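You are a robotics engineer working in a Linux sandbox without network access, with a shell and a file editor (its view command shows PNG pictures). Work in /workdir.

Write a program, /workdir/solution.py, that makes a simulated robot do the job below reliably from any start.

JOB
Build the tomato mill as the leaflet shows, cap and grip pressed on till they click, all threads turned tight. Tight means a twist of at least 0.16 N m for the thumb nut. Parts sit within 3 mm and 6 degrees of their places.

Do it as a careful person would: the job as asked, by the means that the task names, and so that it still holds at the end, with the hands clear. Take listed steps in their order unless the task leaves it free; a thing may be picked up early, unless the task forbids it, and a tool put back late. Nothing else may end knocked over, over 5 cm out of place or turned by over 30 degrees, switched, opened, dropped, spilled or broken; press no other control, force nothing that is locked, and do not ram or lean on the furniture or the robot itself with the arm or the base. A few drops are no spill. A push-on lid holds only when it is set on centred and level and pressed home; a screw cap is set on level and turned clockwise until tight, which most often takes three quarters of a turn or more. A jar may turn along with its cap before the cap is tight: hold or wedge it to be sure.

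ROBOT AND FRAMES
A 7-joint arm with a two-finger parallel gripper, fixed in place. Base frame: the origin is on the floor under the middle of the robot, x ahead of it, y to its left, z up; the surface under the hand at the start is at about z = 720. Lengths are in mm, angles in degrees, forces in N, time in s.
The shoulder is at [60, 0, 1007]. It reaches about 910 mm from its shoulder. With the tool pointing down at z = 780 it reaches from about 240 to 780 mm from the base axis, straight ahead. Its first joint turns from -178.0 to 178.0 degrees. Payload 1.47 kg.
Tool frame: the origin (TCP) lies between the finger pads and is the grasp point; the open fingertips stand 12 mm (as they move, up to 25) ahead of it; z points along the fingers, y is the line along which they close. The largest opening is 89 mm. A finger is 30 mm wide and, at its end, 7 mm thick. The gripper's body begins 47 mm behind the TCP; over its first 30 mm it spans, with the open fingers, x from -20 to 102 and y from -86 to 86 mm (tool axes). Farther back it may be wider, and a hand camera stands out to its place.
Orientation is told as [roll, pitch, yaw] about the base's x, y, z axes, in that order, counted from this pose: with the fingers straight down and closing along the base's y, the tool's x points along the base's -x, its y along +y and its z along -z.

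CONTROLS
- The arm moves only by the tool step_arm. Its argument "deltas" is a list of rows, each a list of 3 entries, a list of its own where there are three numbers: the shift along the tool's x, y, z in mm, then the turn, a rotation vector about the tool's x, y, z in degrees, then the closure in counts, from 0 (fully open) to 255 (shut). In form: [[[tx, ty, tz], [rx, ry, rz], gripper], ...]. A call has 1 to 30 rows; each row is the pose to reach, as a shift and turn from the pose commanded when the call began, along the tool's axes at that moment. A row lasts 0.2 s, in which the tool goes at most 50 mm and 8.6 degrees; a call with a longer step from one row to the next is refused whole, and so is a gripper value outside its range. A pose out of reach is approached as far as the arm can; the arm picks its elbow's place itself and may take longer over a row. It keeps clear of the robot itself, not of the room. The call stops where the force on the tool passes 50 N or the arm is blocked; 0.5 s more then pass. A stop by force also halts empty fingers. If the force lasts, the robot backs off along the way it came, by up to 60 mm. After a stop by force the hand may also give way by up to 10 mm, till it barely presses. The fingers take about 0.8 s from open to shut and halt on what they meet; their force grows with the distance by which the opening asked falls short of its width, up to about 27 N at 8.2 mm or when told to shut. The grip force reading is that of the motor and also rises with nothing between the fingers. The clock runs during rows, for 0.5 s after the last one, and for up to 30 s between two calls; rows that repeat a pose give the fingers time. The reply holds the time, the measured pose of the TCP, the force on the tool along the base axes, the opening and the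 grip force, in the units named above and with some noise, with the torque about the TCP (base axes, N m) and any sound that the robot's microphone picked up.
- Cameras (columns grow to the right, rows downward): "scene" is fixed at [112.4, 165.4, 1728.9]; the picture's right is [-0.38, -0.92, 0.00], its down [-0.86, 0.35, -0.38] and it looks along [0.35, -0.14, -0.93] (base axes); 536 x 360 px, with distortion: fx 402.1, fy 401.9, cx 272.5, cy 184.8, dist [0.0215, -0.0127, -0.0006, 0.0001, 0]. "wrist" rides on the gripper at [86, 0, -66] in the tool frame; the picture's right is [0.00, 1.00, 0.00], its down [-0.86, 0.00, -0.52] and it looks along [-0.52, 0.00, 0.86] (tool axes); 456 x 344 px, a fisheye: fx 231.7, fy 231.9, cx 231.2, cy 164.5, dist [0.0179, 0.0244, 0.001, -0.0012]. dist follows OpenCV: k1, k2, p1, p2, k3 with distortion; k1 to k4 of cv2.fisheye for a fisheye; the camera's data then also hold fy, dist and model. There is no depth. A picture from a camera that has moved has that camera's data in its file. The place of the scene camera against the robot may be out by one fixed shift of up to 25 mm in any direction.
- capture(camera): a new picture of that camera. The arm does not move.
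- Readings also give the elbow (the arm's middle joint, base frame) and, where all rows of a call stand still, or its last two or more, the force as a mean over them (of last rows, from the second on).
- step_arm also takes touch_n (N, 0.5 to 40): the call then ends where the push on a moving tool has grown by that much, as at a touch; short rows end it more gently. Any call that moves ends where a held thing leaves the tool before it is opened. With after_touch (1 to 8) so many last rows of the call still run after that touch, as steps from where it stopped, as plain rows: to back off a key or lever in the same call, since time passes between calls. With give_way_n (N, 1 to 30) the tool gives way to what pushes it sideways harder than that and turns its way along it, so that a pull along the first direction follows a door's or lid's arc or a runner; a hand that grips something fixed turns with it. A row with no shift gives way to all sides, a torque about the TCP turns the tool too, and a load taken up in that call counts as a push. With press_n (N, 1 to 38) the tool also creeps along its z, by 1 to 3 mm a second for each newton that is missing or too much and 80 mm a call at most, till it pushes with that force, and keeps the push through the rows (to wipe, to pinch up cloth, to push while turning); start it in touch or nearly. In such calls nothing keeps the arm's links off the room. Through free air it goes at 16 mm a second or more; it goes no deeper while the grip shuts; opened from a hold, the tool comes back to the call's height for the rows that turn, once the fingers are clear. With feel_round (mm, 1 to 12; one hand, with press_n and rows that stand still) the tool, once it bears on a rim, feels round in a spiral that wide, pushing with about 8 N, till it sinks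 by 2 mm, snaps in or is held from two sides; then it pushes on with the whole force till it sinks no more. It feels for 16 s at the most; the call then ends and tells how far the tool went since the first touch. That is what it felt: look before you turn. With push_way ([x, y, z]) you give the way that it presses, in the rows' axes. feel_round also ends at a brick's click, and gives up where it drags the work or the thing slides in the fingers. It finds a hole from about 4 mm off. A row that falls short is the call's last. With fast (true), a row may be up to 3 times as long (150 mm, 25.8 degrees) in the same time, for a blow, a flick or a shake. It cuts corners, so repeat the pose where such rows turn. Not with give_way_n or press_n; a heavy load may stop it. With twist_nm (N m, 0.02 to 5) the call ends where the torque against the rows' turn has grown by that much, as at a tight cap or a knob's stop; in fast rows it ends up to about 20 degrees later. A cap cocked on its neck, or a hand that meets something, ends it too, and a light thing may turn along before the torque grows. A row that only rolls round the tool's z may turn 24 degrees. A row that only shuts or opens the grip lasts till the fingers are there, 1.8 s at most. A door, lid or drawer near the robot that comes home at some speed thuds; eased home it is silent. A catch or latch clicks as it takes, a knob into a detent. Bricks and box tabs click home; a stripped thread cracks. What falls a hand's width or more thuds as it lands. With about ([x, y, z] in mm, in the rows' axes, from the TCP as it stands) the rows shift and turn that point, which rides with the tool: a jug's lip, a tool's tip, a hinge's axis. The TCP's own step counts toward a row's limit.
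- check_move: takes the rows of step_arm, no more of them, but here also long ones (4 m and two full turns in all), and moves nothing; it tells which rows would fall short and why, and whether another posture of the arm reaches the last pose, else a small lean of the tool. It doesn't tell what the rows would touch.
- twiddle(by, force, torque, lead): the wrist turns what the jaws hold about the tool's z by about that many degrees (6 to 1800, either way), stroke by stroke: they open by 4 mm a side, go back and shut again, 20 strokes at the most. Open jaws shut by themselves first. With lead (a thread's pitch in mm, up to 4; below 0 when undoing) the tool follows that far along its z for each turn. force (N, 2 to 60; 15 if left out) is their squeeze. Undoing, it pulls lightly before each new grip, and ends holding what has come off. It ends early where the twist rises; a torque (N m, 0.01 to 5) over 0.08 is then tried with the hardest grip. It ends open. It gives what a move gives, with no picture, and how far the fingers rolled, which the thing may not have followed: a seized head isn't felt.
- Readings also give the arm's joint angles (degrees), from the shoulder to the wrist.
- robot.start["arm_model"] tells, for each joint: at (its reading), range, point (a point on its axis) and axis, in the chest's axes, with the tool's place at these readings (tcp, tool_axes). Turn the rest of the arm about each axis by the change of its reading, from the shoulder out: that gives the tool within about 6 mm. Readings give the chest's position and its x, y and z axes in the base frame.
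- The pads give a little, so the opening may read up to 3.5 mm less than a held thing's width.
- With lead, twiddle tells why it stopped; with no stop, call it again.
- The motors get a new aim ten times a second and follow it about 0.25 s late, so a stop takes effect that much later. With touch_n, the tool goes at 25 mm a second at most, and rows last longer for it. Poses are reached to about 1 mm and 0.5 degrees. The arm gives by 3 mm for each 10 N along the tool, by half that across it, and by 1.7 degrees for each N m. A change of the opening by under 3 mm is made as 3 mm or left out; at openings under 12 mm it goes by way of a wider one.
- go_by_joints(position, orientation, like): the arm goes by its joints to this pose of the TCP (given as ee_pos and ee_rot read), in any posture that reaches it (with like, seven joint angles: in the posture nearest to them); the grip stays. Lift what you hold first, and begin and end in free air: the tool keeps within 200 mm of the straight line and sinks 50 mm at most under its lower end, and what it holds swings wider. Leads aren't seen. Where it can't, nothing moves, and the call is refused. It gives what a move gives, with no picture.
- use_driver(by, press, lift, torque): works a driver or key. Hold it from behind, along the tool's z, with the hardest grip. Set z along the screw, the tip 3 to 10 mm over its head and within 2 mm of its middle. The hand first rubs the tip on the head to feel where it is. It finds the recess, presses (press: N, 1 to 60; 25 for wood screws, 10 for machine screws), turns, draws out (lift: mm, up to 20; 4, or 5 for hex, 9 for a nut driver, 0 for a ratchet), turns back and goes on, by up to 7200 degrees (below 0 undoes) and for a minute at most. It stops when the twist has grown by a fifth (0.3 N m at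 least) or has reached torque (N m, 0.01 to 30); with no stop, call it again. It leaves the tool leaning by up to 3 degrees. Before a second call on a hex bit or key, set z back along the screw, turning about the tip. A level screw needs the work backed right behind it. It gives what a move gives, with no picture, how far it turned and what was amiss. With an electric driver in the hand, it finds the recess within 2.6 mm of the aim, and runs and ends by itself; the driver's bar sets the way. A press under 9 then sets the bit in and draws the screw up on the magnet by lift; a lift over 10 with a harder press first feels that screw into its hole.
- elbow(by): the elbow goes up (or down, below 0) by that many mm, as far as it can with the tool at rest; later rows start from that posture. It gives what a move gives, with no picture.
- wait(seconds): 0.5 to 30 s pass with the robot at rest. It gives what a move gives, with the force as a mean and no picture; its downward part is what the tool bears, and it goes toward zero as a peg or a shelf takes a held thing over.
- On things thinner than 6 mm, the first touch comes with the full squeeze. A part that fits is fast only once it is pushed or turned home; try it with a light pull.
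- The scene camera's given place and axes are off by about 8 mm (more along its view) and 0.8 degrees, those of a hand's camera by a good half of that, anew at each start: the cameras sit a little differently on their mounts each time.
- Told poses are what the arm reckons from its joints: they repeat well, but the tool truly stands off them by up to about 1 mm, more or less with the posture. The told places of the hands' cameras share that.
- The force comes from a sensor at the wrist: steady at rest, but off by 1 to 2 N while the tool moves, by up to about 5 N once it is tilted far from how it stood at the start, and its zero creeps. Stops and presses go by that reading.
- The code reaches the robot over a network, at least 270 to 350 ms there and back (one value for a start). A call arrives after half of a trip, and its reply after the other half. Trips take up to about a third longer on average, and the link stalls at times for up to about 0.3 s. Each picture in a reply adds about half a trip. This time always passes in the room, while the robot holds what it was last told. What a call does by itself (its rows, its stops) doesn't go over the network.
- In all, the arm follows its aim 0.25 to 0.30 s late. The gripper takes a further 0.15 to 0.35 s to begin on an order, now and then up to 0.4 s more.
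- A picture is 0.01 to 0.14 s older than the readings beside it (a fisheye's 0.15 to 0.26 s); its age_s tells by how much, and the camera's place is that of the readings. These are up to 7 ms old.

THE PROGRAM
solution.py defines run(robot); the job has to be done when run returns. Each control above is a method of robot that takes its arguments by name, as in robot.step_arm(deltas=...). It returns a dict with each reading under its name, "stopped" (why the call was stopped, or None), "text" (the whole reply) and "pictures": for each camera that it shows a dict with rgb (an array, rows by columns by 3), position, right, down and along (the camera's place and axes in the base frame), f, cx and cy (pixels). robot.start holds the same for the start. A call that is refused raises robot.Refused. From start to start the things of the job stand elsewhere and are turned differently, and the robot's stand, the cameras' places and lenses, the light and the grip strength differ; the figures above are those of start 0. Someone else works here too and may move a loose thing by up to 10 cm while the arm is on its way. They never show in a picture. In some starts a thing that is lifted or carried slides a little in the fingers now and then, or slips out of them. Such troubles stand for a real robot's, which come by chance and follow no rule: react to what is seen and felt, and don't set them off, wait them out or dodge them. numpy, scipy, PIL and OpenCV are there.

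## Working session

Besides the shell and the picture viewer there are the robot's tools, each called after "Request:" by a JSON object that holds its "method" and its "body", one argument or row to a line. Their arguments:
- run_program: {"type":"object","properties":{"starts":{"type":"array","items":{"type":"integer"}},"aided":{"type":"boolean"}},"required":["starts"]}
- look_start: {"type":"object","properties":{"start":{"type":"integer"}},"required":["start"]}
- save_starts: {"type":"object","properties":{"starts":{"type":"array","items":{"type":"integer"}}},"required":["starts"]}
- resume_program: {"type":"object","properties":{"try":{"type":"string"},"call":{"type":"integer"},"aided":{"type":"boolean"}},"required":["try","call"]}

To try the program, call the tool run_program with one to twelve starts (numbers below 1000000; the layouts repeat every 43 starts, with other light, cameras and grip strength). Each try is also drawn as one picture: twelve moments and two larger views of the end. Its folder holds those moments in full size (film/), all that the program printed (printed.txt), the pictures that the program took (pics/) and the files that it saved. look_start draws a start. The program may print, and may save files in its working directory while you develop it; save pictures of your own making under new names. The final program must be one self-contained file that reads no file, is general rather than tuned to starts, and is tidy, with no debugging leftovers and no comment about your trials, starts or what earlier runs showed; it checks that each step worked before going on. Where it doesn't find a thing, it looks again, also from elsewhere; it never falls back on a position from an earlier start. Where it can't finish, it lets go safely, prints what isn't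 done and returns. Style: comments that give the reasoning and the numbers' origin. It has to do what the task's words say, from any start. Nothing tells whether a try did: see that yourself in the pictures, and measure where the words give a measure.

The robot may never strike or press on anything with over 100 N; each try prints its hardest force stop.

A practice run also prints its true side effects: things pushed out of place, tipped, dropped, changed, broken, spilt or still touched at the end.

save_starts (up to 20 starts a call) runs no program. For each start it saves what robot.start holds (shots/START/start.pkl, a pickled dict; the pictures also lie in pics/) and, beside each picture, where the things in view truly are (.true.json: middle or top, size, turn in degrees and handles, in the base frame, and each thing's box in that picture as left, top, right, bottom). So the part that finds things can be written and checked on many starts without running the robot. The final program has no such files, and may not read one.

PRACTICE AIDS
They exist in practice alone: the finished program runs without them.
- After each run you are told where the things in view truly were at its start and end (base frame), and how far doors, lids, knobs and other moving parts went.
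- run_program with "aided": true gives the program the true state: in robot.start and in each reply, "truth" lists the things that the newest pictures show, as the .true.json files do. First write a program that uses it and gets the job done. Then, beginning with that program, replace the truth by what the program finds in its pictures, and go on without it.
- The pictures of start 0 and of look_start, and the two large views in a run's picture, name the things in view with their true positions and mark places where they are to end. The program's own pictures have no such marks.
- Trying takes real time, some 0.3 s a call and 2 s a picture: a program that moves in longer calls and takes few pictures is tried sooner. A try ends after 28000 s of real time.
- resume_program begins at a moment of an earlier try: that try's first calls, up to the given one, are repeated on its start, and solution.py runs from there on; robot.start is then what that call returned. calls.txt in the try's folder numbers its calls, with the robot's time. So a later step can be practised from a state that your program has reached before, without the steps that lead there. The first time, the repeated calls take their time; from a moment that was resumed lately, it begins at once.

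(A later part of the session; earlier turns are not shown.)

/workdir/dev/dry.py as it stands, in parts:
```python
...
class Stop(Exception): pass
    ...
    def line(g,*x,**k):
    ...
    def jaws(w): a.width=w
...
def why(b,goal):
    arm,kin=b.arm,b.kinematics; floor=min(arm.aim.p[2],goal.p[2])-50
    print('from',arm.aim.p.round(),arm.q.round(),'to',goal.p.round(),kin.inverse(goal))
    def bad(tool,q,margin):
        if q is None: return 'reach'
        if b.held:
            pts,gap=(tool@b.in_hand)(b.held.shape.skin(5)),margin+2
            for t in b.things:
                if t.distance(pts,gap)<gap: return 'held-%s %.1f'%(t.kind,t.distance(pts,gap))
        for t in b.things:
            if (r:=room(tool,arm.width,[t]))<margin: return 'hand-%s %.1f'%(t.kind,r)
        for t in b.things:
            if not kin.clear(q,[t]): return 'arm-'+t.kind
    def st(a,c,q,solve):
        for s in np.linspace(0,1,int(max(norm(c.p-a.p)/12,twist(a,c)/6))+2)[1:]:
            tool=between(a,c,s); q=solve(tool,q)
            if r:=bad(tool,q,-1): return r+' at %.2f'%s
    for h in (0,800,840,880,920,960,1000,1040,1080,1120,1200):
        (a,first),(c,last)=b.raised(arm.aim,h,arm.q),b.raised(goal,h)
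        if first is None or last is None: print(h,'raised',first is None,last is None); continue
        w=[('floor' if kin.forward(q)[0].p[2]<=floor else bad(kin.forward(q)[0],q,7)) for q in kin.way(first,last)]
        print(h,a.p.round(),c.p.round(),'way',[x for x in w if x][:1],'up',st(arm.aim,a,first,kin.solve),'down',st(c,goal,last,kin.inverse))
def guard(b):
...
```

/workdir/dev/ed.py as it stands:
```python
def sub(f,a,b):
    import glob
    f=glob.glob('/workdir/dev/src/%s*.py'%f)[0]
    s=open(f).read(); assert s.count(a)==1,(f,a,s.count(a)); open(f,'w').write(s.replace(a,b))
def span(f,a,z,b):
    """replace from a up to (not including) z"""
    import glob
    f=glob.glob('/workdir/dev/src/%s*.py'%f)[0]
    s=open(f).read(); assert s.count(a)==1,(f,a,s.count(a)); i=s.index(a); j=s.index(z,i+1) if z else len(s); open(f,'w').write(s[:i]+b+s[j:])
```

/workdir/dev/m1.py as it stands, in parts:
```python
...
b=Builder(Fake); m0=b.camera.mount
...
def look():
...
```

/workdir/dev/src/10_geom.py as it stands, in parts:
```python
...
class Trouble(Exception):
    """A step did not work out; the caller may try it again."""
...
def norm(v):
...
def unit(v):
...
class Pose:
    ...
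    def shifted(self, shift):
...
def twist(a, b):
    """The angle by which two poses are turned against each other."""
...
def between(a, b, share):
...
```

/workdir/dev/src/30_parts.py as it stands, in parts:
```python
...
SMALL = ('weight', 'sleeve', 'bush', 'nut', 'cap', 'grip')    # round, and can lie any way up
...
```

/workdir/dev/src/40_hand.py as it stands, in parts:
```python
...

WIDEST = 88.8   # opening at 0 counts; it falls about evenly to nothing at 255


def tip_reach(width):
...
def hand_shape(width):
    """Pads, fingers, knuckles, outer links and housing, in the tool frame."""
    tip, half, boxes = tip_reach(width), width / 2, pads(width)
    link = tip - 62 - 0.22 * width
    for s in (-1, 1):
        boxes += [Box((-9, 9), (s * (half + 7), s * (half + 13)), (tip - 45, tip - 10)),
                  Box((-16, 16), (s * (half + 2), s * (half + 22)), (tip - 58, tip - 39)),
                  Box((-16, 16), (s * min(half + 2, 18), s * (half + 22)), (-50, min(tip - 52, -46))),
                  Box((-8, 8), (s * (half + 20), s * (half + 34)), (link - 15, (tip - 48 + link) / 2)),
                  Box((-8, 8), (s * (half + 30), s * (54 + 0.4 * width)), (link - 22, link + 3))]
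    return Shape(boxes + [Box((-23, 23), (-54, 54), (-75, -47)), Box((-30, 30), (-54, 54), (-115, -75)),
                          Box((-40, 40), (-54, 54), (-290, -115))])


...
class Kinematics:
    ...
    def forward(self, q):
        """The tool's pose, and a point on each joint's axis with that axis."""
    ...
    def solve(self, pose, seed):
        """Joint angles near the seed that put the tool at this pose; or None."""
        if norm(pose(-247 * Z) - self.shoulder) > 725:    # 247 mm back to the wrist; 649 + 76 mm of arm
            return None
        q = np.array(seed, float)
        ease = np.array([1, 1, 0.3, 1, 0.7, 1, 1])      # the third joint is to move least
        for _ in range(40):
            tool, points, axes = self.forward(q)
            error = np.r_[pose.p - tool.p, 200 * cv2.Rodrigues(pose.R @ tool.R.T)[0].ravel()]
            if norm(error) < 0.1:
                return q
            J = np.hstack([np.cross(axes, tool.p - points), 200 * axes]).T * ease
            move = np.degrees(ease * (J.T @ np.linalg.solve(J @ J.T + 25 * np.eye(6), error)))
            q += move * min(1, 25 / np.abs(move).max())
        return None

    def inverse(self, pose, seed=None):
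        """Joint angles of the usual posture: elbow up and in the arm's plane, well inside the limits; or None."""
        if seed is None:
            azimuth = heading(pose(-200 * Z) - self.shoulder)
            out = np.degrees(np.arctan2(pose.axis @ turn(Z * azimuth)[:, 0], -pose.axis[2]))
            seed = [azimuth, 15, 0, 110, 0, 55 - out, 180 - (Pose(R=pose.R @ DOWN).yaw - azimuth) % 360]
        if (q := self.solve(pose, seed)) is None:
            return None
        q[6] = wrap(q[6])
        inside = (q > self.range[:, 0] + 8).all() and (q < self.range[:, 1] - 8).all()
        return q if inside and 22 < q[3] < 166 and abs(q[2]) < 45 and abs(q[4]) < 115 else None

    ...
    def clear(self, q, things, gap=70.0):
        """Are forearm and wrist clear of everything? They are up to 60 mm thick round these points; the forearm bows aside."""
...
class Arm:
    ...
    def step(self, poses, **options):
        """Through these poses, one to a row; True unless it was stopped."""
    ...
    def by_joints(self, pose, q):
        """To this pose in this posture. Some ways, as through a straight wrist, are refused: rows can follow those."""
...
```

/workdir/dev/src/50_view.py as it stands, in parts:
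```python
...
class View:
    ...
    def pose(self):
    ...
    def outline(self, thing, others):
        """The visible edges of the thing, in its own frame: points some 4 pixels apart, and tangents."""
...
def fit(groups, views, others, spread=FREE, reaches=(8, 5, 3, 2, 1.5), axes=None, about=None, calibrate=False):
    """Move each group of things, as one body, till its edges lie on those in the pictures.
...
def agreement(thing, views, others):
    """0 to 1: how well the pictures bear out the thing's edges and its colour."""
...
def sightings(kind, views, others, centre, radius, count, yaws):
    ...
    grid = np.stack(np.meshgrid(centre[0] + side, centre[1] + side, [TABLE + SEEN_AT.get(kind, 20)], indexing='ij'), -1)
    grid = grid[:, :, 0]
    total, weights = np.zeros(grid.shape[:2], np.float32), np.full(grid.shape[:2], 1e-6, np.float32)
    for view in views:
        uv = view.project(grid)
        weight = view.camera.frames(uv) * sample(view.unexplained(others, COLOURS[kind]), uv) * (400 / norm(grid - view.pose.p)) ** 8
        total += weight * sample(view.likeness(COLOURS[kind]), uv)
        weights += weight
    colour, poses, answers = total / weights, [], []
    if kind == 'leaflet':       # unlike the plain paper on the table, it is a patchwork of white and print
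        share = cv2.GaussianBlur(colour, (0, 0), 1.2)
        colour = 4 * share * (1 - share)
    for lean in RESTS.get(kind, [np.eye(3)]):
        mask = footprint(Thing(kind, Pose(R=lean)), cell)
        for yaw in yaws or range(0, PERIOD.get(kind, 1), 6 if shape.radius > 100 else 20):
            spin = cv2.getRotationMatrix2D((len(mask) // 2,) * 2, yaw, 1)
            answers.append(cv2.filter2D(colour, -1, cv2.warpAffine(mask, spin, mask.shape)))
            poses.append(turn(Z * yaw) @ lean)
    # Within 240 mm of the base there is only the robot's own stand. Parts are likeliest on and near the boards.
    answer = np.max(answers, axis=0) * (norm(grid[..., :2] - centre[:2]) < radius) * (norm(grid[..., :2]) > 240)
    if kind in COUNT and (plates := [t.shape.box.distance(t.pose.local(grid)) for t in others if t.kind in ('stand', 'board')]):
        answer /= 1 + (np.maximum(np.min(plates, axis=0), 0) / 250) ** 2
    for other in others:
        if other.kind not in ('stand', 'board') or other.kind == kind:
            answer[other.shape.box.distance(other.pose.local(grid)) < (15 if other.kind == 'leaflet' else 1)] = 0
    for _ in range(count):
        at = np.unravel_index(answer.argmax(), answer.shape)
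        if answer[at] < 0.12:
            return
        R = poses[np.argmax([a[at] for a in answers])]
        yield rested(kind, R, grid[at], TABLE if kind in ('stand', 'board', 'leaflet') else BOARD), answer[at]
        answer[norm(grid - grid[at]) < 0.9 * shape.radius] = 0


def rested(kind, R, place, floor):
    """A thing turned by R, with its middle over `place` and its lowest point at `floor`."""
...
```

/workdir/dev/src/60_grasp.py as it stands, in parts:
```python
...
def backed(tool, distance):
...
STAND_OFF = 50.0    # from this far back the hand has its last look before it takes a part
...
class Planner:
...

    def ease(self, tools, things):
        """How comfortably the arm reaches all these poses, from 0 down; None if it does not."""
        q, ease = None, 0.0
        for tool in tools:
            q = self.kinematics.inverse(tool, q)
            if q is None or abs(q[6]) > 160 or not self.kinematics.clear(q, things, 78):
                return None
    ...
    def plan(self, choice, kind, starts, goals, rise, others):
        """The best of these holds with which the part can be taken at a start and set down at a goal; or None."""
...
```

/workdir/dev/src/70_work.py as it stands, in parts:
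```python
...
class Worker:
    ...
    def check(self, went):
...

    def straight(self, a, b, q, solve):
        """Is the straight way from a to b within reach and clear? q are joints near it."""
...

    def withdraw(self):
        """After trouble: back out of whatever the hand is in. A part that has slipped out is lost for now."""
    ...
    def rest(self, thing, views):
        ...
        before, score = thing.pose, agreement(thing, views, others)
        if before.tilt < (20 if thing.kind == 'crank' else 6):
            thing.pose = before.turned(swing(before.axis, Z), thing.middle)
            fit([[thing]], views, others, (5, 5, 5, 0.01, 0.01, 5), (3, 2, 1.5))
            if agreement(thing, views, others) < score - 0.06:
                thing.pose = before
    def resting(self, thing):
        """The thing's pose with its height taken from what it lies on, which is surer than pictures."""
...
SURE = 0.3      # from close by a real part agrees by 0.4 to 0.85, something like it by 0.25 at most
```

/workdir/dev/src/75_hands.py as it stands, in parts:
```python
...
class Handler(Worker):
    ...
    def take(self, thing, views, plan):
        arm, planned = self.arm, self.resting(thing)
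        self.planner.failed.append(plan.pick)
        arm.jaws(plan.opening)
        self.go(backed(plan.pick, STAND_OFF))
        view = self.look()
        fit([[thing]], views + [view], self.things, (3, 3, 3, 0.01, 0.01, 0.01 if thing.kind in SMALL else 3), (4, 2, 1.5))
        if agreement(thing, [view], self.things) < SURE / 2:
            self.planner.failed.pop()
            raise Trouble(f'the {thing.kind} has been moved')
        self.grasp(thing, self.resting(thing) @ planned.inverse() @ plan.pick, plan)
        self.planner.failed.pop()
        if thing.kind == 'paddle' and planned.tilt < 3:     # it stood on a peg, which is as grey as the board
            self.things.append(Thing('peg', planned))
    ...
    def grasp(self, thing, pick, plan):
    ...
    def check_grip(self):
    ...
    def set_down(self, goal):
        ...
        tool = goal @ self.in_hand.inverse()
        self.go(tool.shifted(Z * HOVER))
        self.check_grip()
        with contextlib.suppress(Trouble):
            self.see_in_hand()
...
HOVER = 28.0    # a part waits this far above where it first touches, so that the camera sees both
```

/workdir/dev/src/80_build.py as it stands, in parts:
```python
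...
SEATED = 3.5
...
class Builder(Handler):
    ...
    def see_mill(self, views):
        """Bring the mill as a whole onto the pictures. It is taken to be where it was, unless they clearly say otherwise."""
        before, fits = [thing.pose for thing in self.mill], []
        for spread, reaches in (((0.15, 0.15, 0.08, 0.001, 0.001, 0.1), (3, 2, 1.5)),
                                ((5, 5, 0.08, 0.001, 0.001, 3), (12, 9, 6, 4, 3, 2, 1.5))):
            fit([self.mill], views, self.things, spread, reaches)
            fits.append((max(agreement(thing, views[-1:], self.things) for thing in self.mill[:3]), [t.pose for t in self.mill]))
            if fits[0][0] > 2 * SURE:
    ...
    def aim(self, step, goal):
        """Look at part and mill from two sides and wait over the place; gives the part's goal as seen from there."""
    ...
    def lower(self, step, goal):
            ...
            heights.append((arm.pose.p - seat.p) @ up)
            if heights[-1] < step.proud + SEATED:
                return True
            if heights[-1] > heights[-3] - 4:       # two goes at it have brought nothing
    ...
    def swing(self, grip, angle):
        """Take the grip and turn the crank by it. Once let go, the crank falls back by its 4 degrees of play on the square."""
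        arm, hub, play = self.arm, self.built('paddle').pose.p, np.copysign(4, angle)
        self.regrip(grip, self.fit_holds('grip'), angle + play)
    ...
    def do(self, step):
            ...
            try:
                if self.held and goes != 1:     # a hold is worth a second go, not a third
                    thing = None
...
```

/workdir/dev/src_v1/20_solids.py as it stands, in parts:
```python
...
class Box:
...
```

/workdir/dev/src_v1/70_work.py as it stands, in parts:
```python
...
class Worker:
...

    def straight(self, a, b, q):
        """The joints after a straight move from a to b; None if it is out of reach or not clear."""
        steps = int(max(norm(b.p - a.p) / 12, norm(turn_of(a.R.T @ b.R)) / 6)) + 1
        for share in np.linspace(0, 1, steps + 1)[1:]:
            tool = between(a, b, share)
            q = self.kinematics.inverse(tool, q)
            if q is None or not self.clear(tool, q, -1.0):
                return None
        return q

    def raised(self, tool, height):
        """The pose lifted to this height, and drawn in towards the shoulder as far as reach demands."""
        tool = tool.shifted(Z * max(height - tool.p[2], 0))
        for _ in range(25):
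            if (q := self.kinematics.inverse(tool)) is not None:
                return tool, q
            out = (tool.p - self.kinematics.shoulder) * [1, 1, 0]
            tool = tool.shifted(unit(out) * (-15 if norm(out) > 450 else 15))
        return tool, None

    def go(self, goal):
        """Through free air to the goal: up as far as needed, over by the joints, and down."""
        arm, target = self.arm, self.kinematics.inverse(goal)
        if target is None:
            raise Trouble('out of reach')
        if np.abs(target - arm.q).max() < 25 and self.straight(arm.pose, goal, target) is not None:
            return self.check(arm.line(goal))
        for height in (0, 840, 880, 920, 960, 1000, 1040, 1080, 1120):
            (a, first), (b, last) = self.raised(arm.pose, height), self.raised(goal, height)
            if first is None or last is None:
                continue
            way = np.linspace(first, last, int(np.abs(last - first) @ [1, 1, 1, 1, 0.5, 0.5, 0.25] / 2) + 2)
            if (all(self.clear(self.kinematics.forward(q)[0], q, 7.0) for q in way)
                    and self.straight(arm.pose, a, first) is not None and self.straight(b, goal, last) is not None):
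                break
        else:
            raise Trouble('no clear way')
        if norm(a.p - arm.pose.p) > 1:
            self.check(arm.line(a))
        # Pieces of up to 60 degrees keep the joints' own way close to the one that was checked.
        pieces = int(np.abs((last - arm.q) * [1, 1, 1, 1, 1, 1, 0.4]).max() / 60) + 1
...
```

```bash
cd /workdir/dev; cat > x.py <<'E'
from ed import *
# hand: the housing reaches farther on the camera's side
sub('40',"Box((-23, 23), (-54, 54), (-75, -47)), Box((-30, 30), (-54, 54), (-115, -75)),","Box((-23, 36), (-54, 54), (-75, -47)), Box((-30, 40), (-54, 54), (-115, -75)),")
sub('40','''    def inverse(self, pose, seed=None):''','''    def follow(self, pose, seed):
        """The same, if rows get there too: the elbow is not to come within some 10 degrees of straight or shut."""
        q = self.solve(pose, seed)
        return q if q is not None and min(22, seed[3] - 1) < q[3] < max(170, seed[3] + 1) else None

    def inverse(self, pose, seed=None):''')
span('70','    def straight(self','    def withdraw','''    def straight(self, a, b, q):
        """Is the straight way from a to b within reach and clear? q are the joints at a."""
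        for share in np.linspace(0, 1, int(max(norm(b.p - a.p) / 12, twist(a, b) / 6)) + 2)[1:]:
            tool = between(a, b, share)
            if (joints := self.kinematics.follow(tool, q)) is None or not self.clear(tool, joints, -1.0):
                return False
        return True

    def raised(self, tool, height, posture=None):
        """The pose lifted to this height, and drawn in or out as far as reach demands.

        With it come its joints, in the usual posture unless another is given.
        """
        tool = tool.shifted(Z * max(height - tool.p[2], 0))
        for _ in range(25):
            q = self.kinematics.inverse(tool) if posture is None else self.kinematics.follow(tool, posture)
            if q is not None:
                break
            out = tool(-WRIST * Z) - self.kinematics.shoulder
            tool = tool.shifted(unit(out * [1, 1, 0]) * (-15 if norm(out) > 450 else 15))
        return tool, q

    def rise(self, height, **options):
        self.check(self.arm.line(self.raised(self.arm.aim, height, self.arm.q)[0], **options))

    def cross(self, goal):
        """Up as far as needed, over by the joints, and down to the goal; False if there is no such way.

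        Rows let the elbow wander off to the side; this brings the arm back to the usual posture.
        """
        arm, kinematics = self.arm, self.kinematics
        floor = min(arm.aim.p[2], goal.p[2]) - 50       # lower down there may be things that are not known yet
        for height in (0, 800, 840, 880, 920, 960, 1000, 1040, 1080, 1120, 1200):
            (a, first), (b, last) = self.raised(arm.aim, height, arm.q), self.raised(goal, height)
            if first is None or last is None:
                continue
            way = ((kinematics.forward(q)[0], q) for q in kinematics.way(first, last))
            if (all(tool.p[2] > floor and self.clear(tool, q, 7.0) for tool, q in way)
                    and self.straight(arm.aim, a, arm.q) and self.straight(b, goal, last)):
                break
        else:
            return False
        if norm(a.p - arm.aim.p) > 1:
            self.check(arm.line(a))
        # Pieces of up to 60 degrees keep the joints' own way close to the one that was checked.
        pieces = int(np.abs((last - arm.q) * [1, 1, 1, 1, 1, 1, 0.4]).max() / 60) + 1
        for q in np.linspace(arm.q, last, pieces + 1)[1:-1]:
            self.check(arm.by_joints(kinematics.forward(q)[0], q))
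        self.check(arm.by_joints(b, last))
        if norm(goal.p - b.p) > 1:
            self.check(arm.line(goal))
        if norm(goal.p - arm.pose.p) > 4:
            raise Trouble('the arm fell short')
        return True

    def go(self, goal):
        """Through free air to the goal; if need be by way of poses high over both ends."""
        if not self.cross(goal):
            for end in (self.arm.aim, goal):
                self.cross(self.raised(end, 1060)[0])
            if not self.cross(goal):
                raise Trouble('no clear way')

''')
sub('40',"""        if norm(pose(-247 * Z) - self.shoulder) > 725:    # 247 mm back to the wrist; 649 + 76 mm of arm""","""        if norm(pose(-WRIST * Z) - self.shoulder) > 725:    # 649 + 76 mm of arm""")
sub('40',"""WIDEST = 88.8   # opening at 0 counts; it falls about evenly to nothing at 255
""","""WIDEST = 88.8   # opening at 0 counts; it falls about evenly to nothing at 255
WRIST = 247.0   # the wrist lies this far behind the TCP
""")
sub('70',"""        if before.tilt < (20 if thing.kind == 'crank' else 6):""","""        if before.tilt < (20 if thing.kind in ('crank', 'bar') else 6):     # from above, a roll about their length hardly shows""")
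sub('70',"< score - 0.06:","< score - 0.08:")
# set_down: not the same dead end twice
sub('75',"""        self.go(tool.shifted(Z * HOVER))
        self.check_grip()
""","""        with self.planner.trying(tool):
            self.go(tool.shifted(Z * HOVER))
        self.check_grip()
""")
span('75',"        self.planner.failed.append(plan.pick)","        if thing.kind == 'paddle' and","""        arm.jaws(plan.opening)
        with self.planner.trying(plan.pick):
            self.go(backed(plan.pick, STAND_OFF))
        view = self.look()
        fit([[thing]], views + [view], self.things, (3, 3, 3, 0.01, 0.01, 0.01 if thing.kind in SMALL else 3), (4, 2, 1.5))
        if agreement(thing, [view], self.things) < SURE / 2:
            raise Trouble(f'the {thing.kind} has been moved')
        with self.planner.trying(plan.pick):
            self.grasp(thing, self.resting(thing) @ planned.inverse() @ plan.pick, plan)
""")
sub('60',"""    def ease(self, tools, things):""","""    @contextlib.contextmanager
    def trying(self, tool):
        \"\"\"If trouble comes of this pose, it is not chosen again.\"\"\"
        self.failed.append(tool)
        yield
        self.failed.pop()

    def ease(self, tools, things):""")
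# see_mill
sub('80',"""        before, fits = [thing.pose for thing in self.mill], []
""","""        before, fits = [thing.pose for thing in self.mill], []
        views = [view for view in views if sum(len(view.outline(t, self.things)[0]) for t in self.mill[:3]) > 60]
        if not views:       # the part in the hand hides it
            return
""")
sub('80',"if self.held and goes != 1:     # a hold is worth a second go, not a third","if self.held and (goes != 1 or self.astray):    # a hold is worth a second go, not a third")
sub('80',"""            if heights[-1] < step.proud + SEATED:
""","""            if heights[-1] < step.proud + np.clip((step.entry - step.proud) / 3, 2.4, 6):   # well past where it can catch
""")
sub('80',"Once let go, the crank falls back by its 4 degrees of play on the square.","Once let go, the crank falls back by its 2.5 degrees of play on the square.")
sub('80',"np.copysign(4, angle)","np.copysign(2.5, angle)")
# memory
sub('50',"""    colour, poses, answers = total / weights, [], []
""","""    colour, poses = total / weights, []
    answer, which = np.full(colour.shape, -1, np.float32), np.zeros(colour.shape, int)
""")
sub('50',"""            answers.append(cv2.filter2D(colour, -1, cv2.warpAffine(mask, spin, mask.shape)))
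""","""            one = cv2.filter2D(colour, -1, cv2.warpAffine(mask, spin, mask.shape))
            which[one > answer], answer = len(poses), np.maximum(one, answer)
""")
sub('50',"    answer = np.max(answers, axis=0) * (norm(","    answer *= (norm(")
sub('50',"""        R = poses[np.argmax([a[at] for a in answers])]
        yield rested(kind, R, grid[at],""","""        yield rested(kind, poses[which[at]], grid[at],""")
E
python x.py && OMP_NUM_THREADS=1 python m1.py | tail -8; sed -i 's/st(arm.aim,a,first,kin.solve)/st(arm.aim,a,arm.q,kin.follow)/; s/st(c,goal,last,kin.inverse)/st(c,goal,last,kin.follow)/' dry.py; OMP_NUM_THREADS=1 python r3.py 2>&1 | head -30
```

```text
sleeve [(array([385., -94., 730.]), np.float64(0.73)), (array([ 535., -286.,  741.]), np.float64(0.57))] 2.1s 344
sleeve [(array([ 535., -286.,  741.]), np.float64(0.57))] 1.6s 344
nut [(array([ 579., -160.,  736.]), np.float64(0.73)), (array([ 582., -351.,  738.]), np.float64(0.71))] 2.3s 356
nut [(array([ 582., -351.,  738.]), np.float64(0.71))] 1.9s 359
cap [(array([ 477., -318.,  739.]), np.float64(0.67))] 1.9s 359
bush [(array([ 580., -254.,  741.]), np.float64(0.65)), (array([452., 178., 740.]), np.float64(0.21)), (array([291., 480., 718.]), np.float64(0.15)), (array([293., -58., 724.]), np.float64(0.12))] 3.6s 364
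crank [(array([ 396., -223.,  748.]), np.float64(0.65))] 4.9s 382
grip [(array([ 580., -212.,  741.]), np.float64(0.53)), (array([ 270., -138.,  744.]), np.float64(0.23)), (array([520., -78., 739.]), np.float64(0.19)), (array([562., -78., 737.]), np.float64(0.21)), (array([257., 433., 741.]), np.float64(0.2)), (array([ 264., -294.,  728.]), np.float64(0.18))] 19.5s 382
  line [ 477. -169.  880.] [-21.  13.  -1. 113.  -0.  68.  90.]
  joints [ 461. -168.  876.] [-30.  10.   0. 120.  15.  65. -27.]
  joints [ 452. -179.  880.] [ -38.    6.    2.  127.   30.   61. -144.]
  line [ 452. -179.  800.] [ -37.   15.    2.  129.   35.   50. -151.]
  line [ 459. -156.  756.] [ -34.   21.    2.  130.   40.   43. -154.]
TOOK nut 60
  line [ 459. -156.  801.] [ -34.   14.    2.  131.   36.   49. -150.]
  line [ 459. -156. 1000.] [ -37.   -4.    2.  118.   28.   76. -134.]
  joints [545. -93. 967.] [-14. -11.   4. 140. -10.  22. -51.]
  joints [ 438.  245. 1000.] [  9. -18.   6. 163. -48. -32.  31.]
  line [438. 245. 787.] [ 17.  41.   9. 157. -11. -76. -11.]
  joints [502. 213. 805.] [ 31.  38.  -0.  91. -10.  80. -17.]
  line [487. 193. 762.] [ 30.  38.  -1.  98. -11.  72. -16.]
TOOK grip 60
  line [487. 193. 807.] [ 30.  33.  -1.  98. -11.  77. -17.]
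  line [487. 193. 920.] [ 30.  25.  -0.  91. -10.  92. -19.]
  joints [655. 164. 963.] [ 49.  22. -22. 105. -62.  55.  60.]
  joints [615. 261. 920.] [  69.   20.  -43.  119. -113.   17.  140.]
  line [472. 152. 793.] [  74.   14.  -42.  153. -144.   41.  177.]
  joints [232. 340. 952.] [  63.  -35.   -0.  163.    0.   22. -150.]
  joints [ 232.  340. 1060.] [  63.  -42.   -0.  149.    0.   43. -150.]
  joints [ 232.  340. 1060.] [ 63. -42.  -0. 149.   0.  43. -90.]
TROUBLE no clear way
from [ 232.  340. 1060.] [ 63. -42.  -0. 149.   0.  43. -90.] to [232. 340. 952.] [ 6.31026056e+01 -3.52461632e+01 -2.53572902e-03  1.63115017e+02
  1.13612566e-02  2.21279457e+01 -9.00137996e+01]
0 [ 232.  340. 1060.] [232. 340. 952.] way ['held-stand 5.3'] up None down held-stand -0.1 at 1.00
800 [ 232.  340. 1060.] [232. 340. 952.] way ['held-stand 5.3'] up None down held-stand -0.1 at 1.00
840 [ 232.  340. 1060.] [232. 340. 952.] way ['held-stand 5.3'] up None down held-stand -0.1 at 1.00
880 [ 232.  340. 1060.] [232. 340. 952.] way ['held-stand 5.3'] up None down held-stand -0.1 at 1.00
920 [ 232.  340. 1060.] [232. 340. 952.] way ['held-stand 5.3'] up None down held-stand -0.1 at 1.00
```

```bash
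cd /workdir/dev; cat > x.py <<'E'
from ed import *
span('40','    def follow(self','    def inverse(self','''    def follow(self, pose, seed):
        """The same, if rows get there too: no joint is to come near its stop, nor the elbow near straight or shut."""
        low, high = self.range.T + [[5, 5, 5, 25, 5, 5, 5], [-5, -5, -5, -10, -5, -5, -5]]
        q = self.solve(pose, seed)
        return q if q is not None and (q > np.minimum(low, seed - 1)).all() and (q < np.maximum(high, seed + 1)).all() else None

''')
sub('70',"self.raised(arm.aim, height, arm.q), self.raised(goal, height)","self.raised(arm.aim, height, arm.q), self.raised(goal, height, posture)")
sub('70',"""        arm, kinematics = self.arm, self.kinematics
        floor =""","""        arm, kinematics, posture = self.arm, self.kinematics, self.kinematics.inverse(goal)
        floor =""")
E
python x.py; OMP_NUM_THREADS=1 python r3.py 2>&1 | head -24; OMP_NUM_THREADS=1 python r2.py | awk '{print $1,$2,$3,$4,$5,$6}' | tr '\n' ';'
```

```text
  line [ 477. -169.  880.] [-21.  13.  -1. 113.  -0.  68.  90.]
  joints [ 461. -168.  876.] [-30.  10.   0. 120.  15.  65. -27.]
  joints [ 452. -179.  880.] [ -38.    6.    2.  127.   30.   61. -144.]
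  line [ 452. -179.  800.] [ -37.   15.    2.  129.   35.   50. -151.]
  line [ 459. -156.  756.] [ -34.   21.    2.  130.   40.   43. -154.]
TOOK nut 60
  line [ 459. -156.  801.] [ -35.   14.    2.  131.   36.   49. -150.]
  line [ 459. -156. 1000.] [ -37.   -4.    2.  118.   28.   76. -134.]
  joints [546. -95. 968.] [-15. -11.   4. 140. -10.  22. -51.]
  joints [ 438.  245. 1000.] [  7. -18.   7. 162. -48. -32.  32.]
  line [438. 245. 787.] [ 15.  41.  10. 157. -11. -76. -12.]
  joints [502. 213. 805.] [ 31.  38.  -0.  91. -10.  80. -17.]
  line [487. 193. 762.] [ 30.  38.  -1.  98. -11.  72. -16.]
TOOK grip 60
  line [487. 193. 807.] [ 30.  33.  -1.  98. -11.  77. -17.]
  line [ 487.  193. 1000.] [ 31.  23.  -1.  81. -11. 104. -21.]
  joints [487. 385. 980.] [ 48.  11. -11. 105.  18.  53. -29.]
  joints [ 516.  375. 1025.] [ 66.  -0. -22. 129.  47.   2. -37.]
  joints [ 472.  152. 1000.] [ 84. -12. -33. 154.  76. -49. -44.]
  line [472. 152. 793.] [ 74.  44. -32. 159.  30. -60.  33.]
  joints [232. 340. 952.] [  63.  -35.   -0.  163.    0.   22. -150.]
  joints [ 232.  340. 1060.] [  63.  -42.   -0.  149.    0.   43. -150.]
  joints [ 232.  340. 1060.] [ 63. -42.  -0. 149.   0.  43. -90.]
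TROUBLE no clear way
0 L1060 J1045(r448-481) [-40. -31. 0.;1 L1060 J1055(r526-535) J1046(r481-526) [-40. -31.;2 L1060 J1055(r515-533) J1048(r481-514) [-40. -31.;3 L1060 J1055(r525-535) J1045(r481-524) [-40. -31.;4 L1074 J1052(r437-467) J1045(r468-481) [-40. -31.;5 L1071 J1055(r363-439) J1046(r440-481) [-40. -31.;6 L1060 J1061(r447-462) J1046(r449-481) [-40. -31.;7 L1060 J1061(r427-439) J1045(r426-427) [100. -31.;8 L1068 J1046(r427-454) [100. -31. -0.;9 L1060 J1043(r374-427) [100. -31. 0.;10 L1060 J1061(r465-475) J1096(r465-472) J1046(r473-481) [-40.;11 L1076 J1066(r408-457) J1046(r458-482) [-40. -31.;12 L1060 J1052(r502-514) J1046(r481-513) [-40. -31.;13 L1060 L1200 J1049(r464-500) J1030(r500-504) J1061(r481-504);14 L1060 J1055(r492-533) J1046(r427-491) [100. -31.;15 L1060 J1046(r481-533) [-40. -31. -0.;16 L1065 J1056(r519-525) J1046(r482-521) [-40. -31.;17 L1060 J1051(r449-479) J1045(r480-484) [-40. -31.;18 L1060 J1044(r381-428) [100. -31. -0.;19 L1060 J1046(r428-462) [100. -31. -0.;20 L1060 J1045(r427-489) [100. -31. -0.;21 L1068 J1069(r454-462) J1046(r457-482) [-40. -31.;22 L1060 J1056(r491-533) J1046(r428-490) [100. -31.;23 L1060 J1061(r447-462) J1046(r450-481) [-40. -31.;24 L1060 J1061(r459-462) J1091(r460-471) J1046(r471-481) [-40.;25 L1060 J1045(r427-435) [100. -31. 0.;26 L1060 J1046(r427-504) [100. -31. -0.;27 L1060 J1061(r446-462) J1046(r448-482) [-40. -31.;28 L1060 J1044(r421-432) [100. -31. -0.;29 L1065 J1050(r463-480) J1046(r480-483) [-40. -31.;30 L1060 J1061(r443-467) J1046(r428-442) [100. -31.;31 L1060 J1049(r463-489) J1046(r482-490) [-40. -31.;32 L1060 J1050(r463-479) J1045(r464-479) J1045(r427-464) [100.;33 L1060 J1061(r449-477) J1046(r427-449) [100. -31.;34 L1060 J1043(r392-427) [100. -31. -0.;35 L1060 J1060(r461-490) J1045(r427-461) [100. -31.;36 L1060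 J1046(r427-457) [100. -31. 0.;37 L1060 J1060(r462-463) J1087(r464-474) J1046(r475-482) [-40.;38 L1060 J1061(r449-462) J1046(r451-480) [-40. -31.;39 L1061 J1047(r392-464) J1045(r465-483) [-40. -31.;40 L1072 J1045(r427-464) [100. -31. 0.;41 L1060 J1043(r392-427) [100. -31. -0.;42 L1061 J1061(r381-431) J1045(r432-481) [-40. -31.;
```

```bash
cd /workdir/dev; python mk.py
```

```text
(no output)
```

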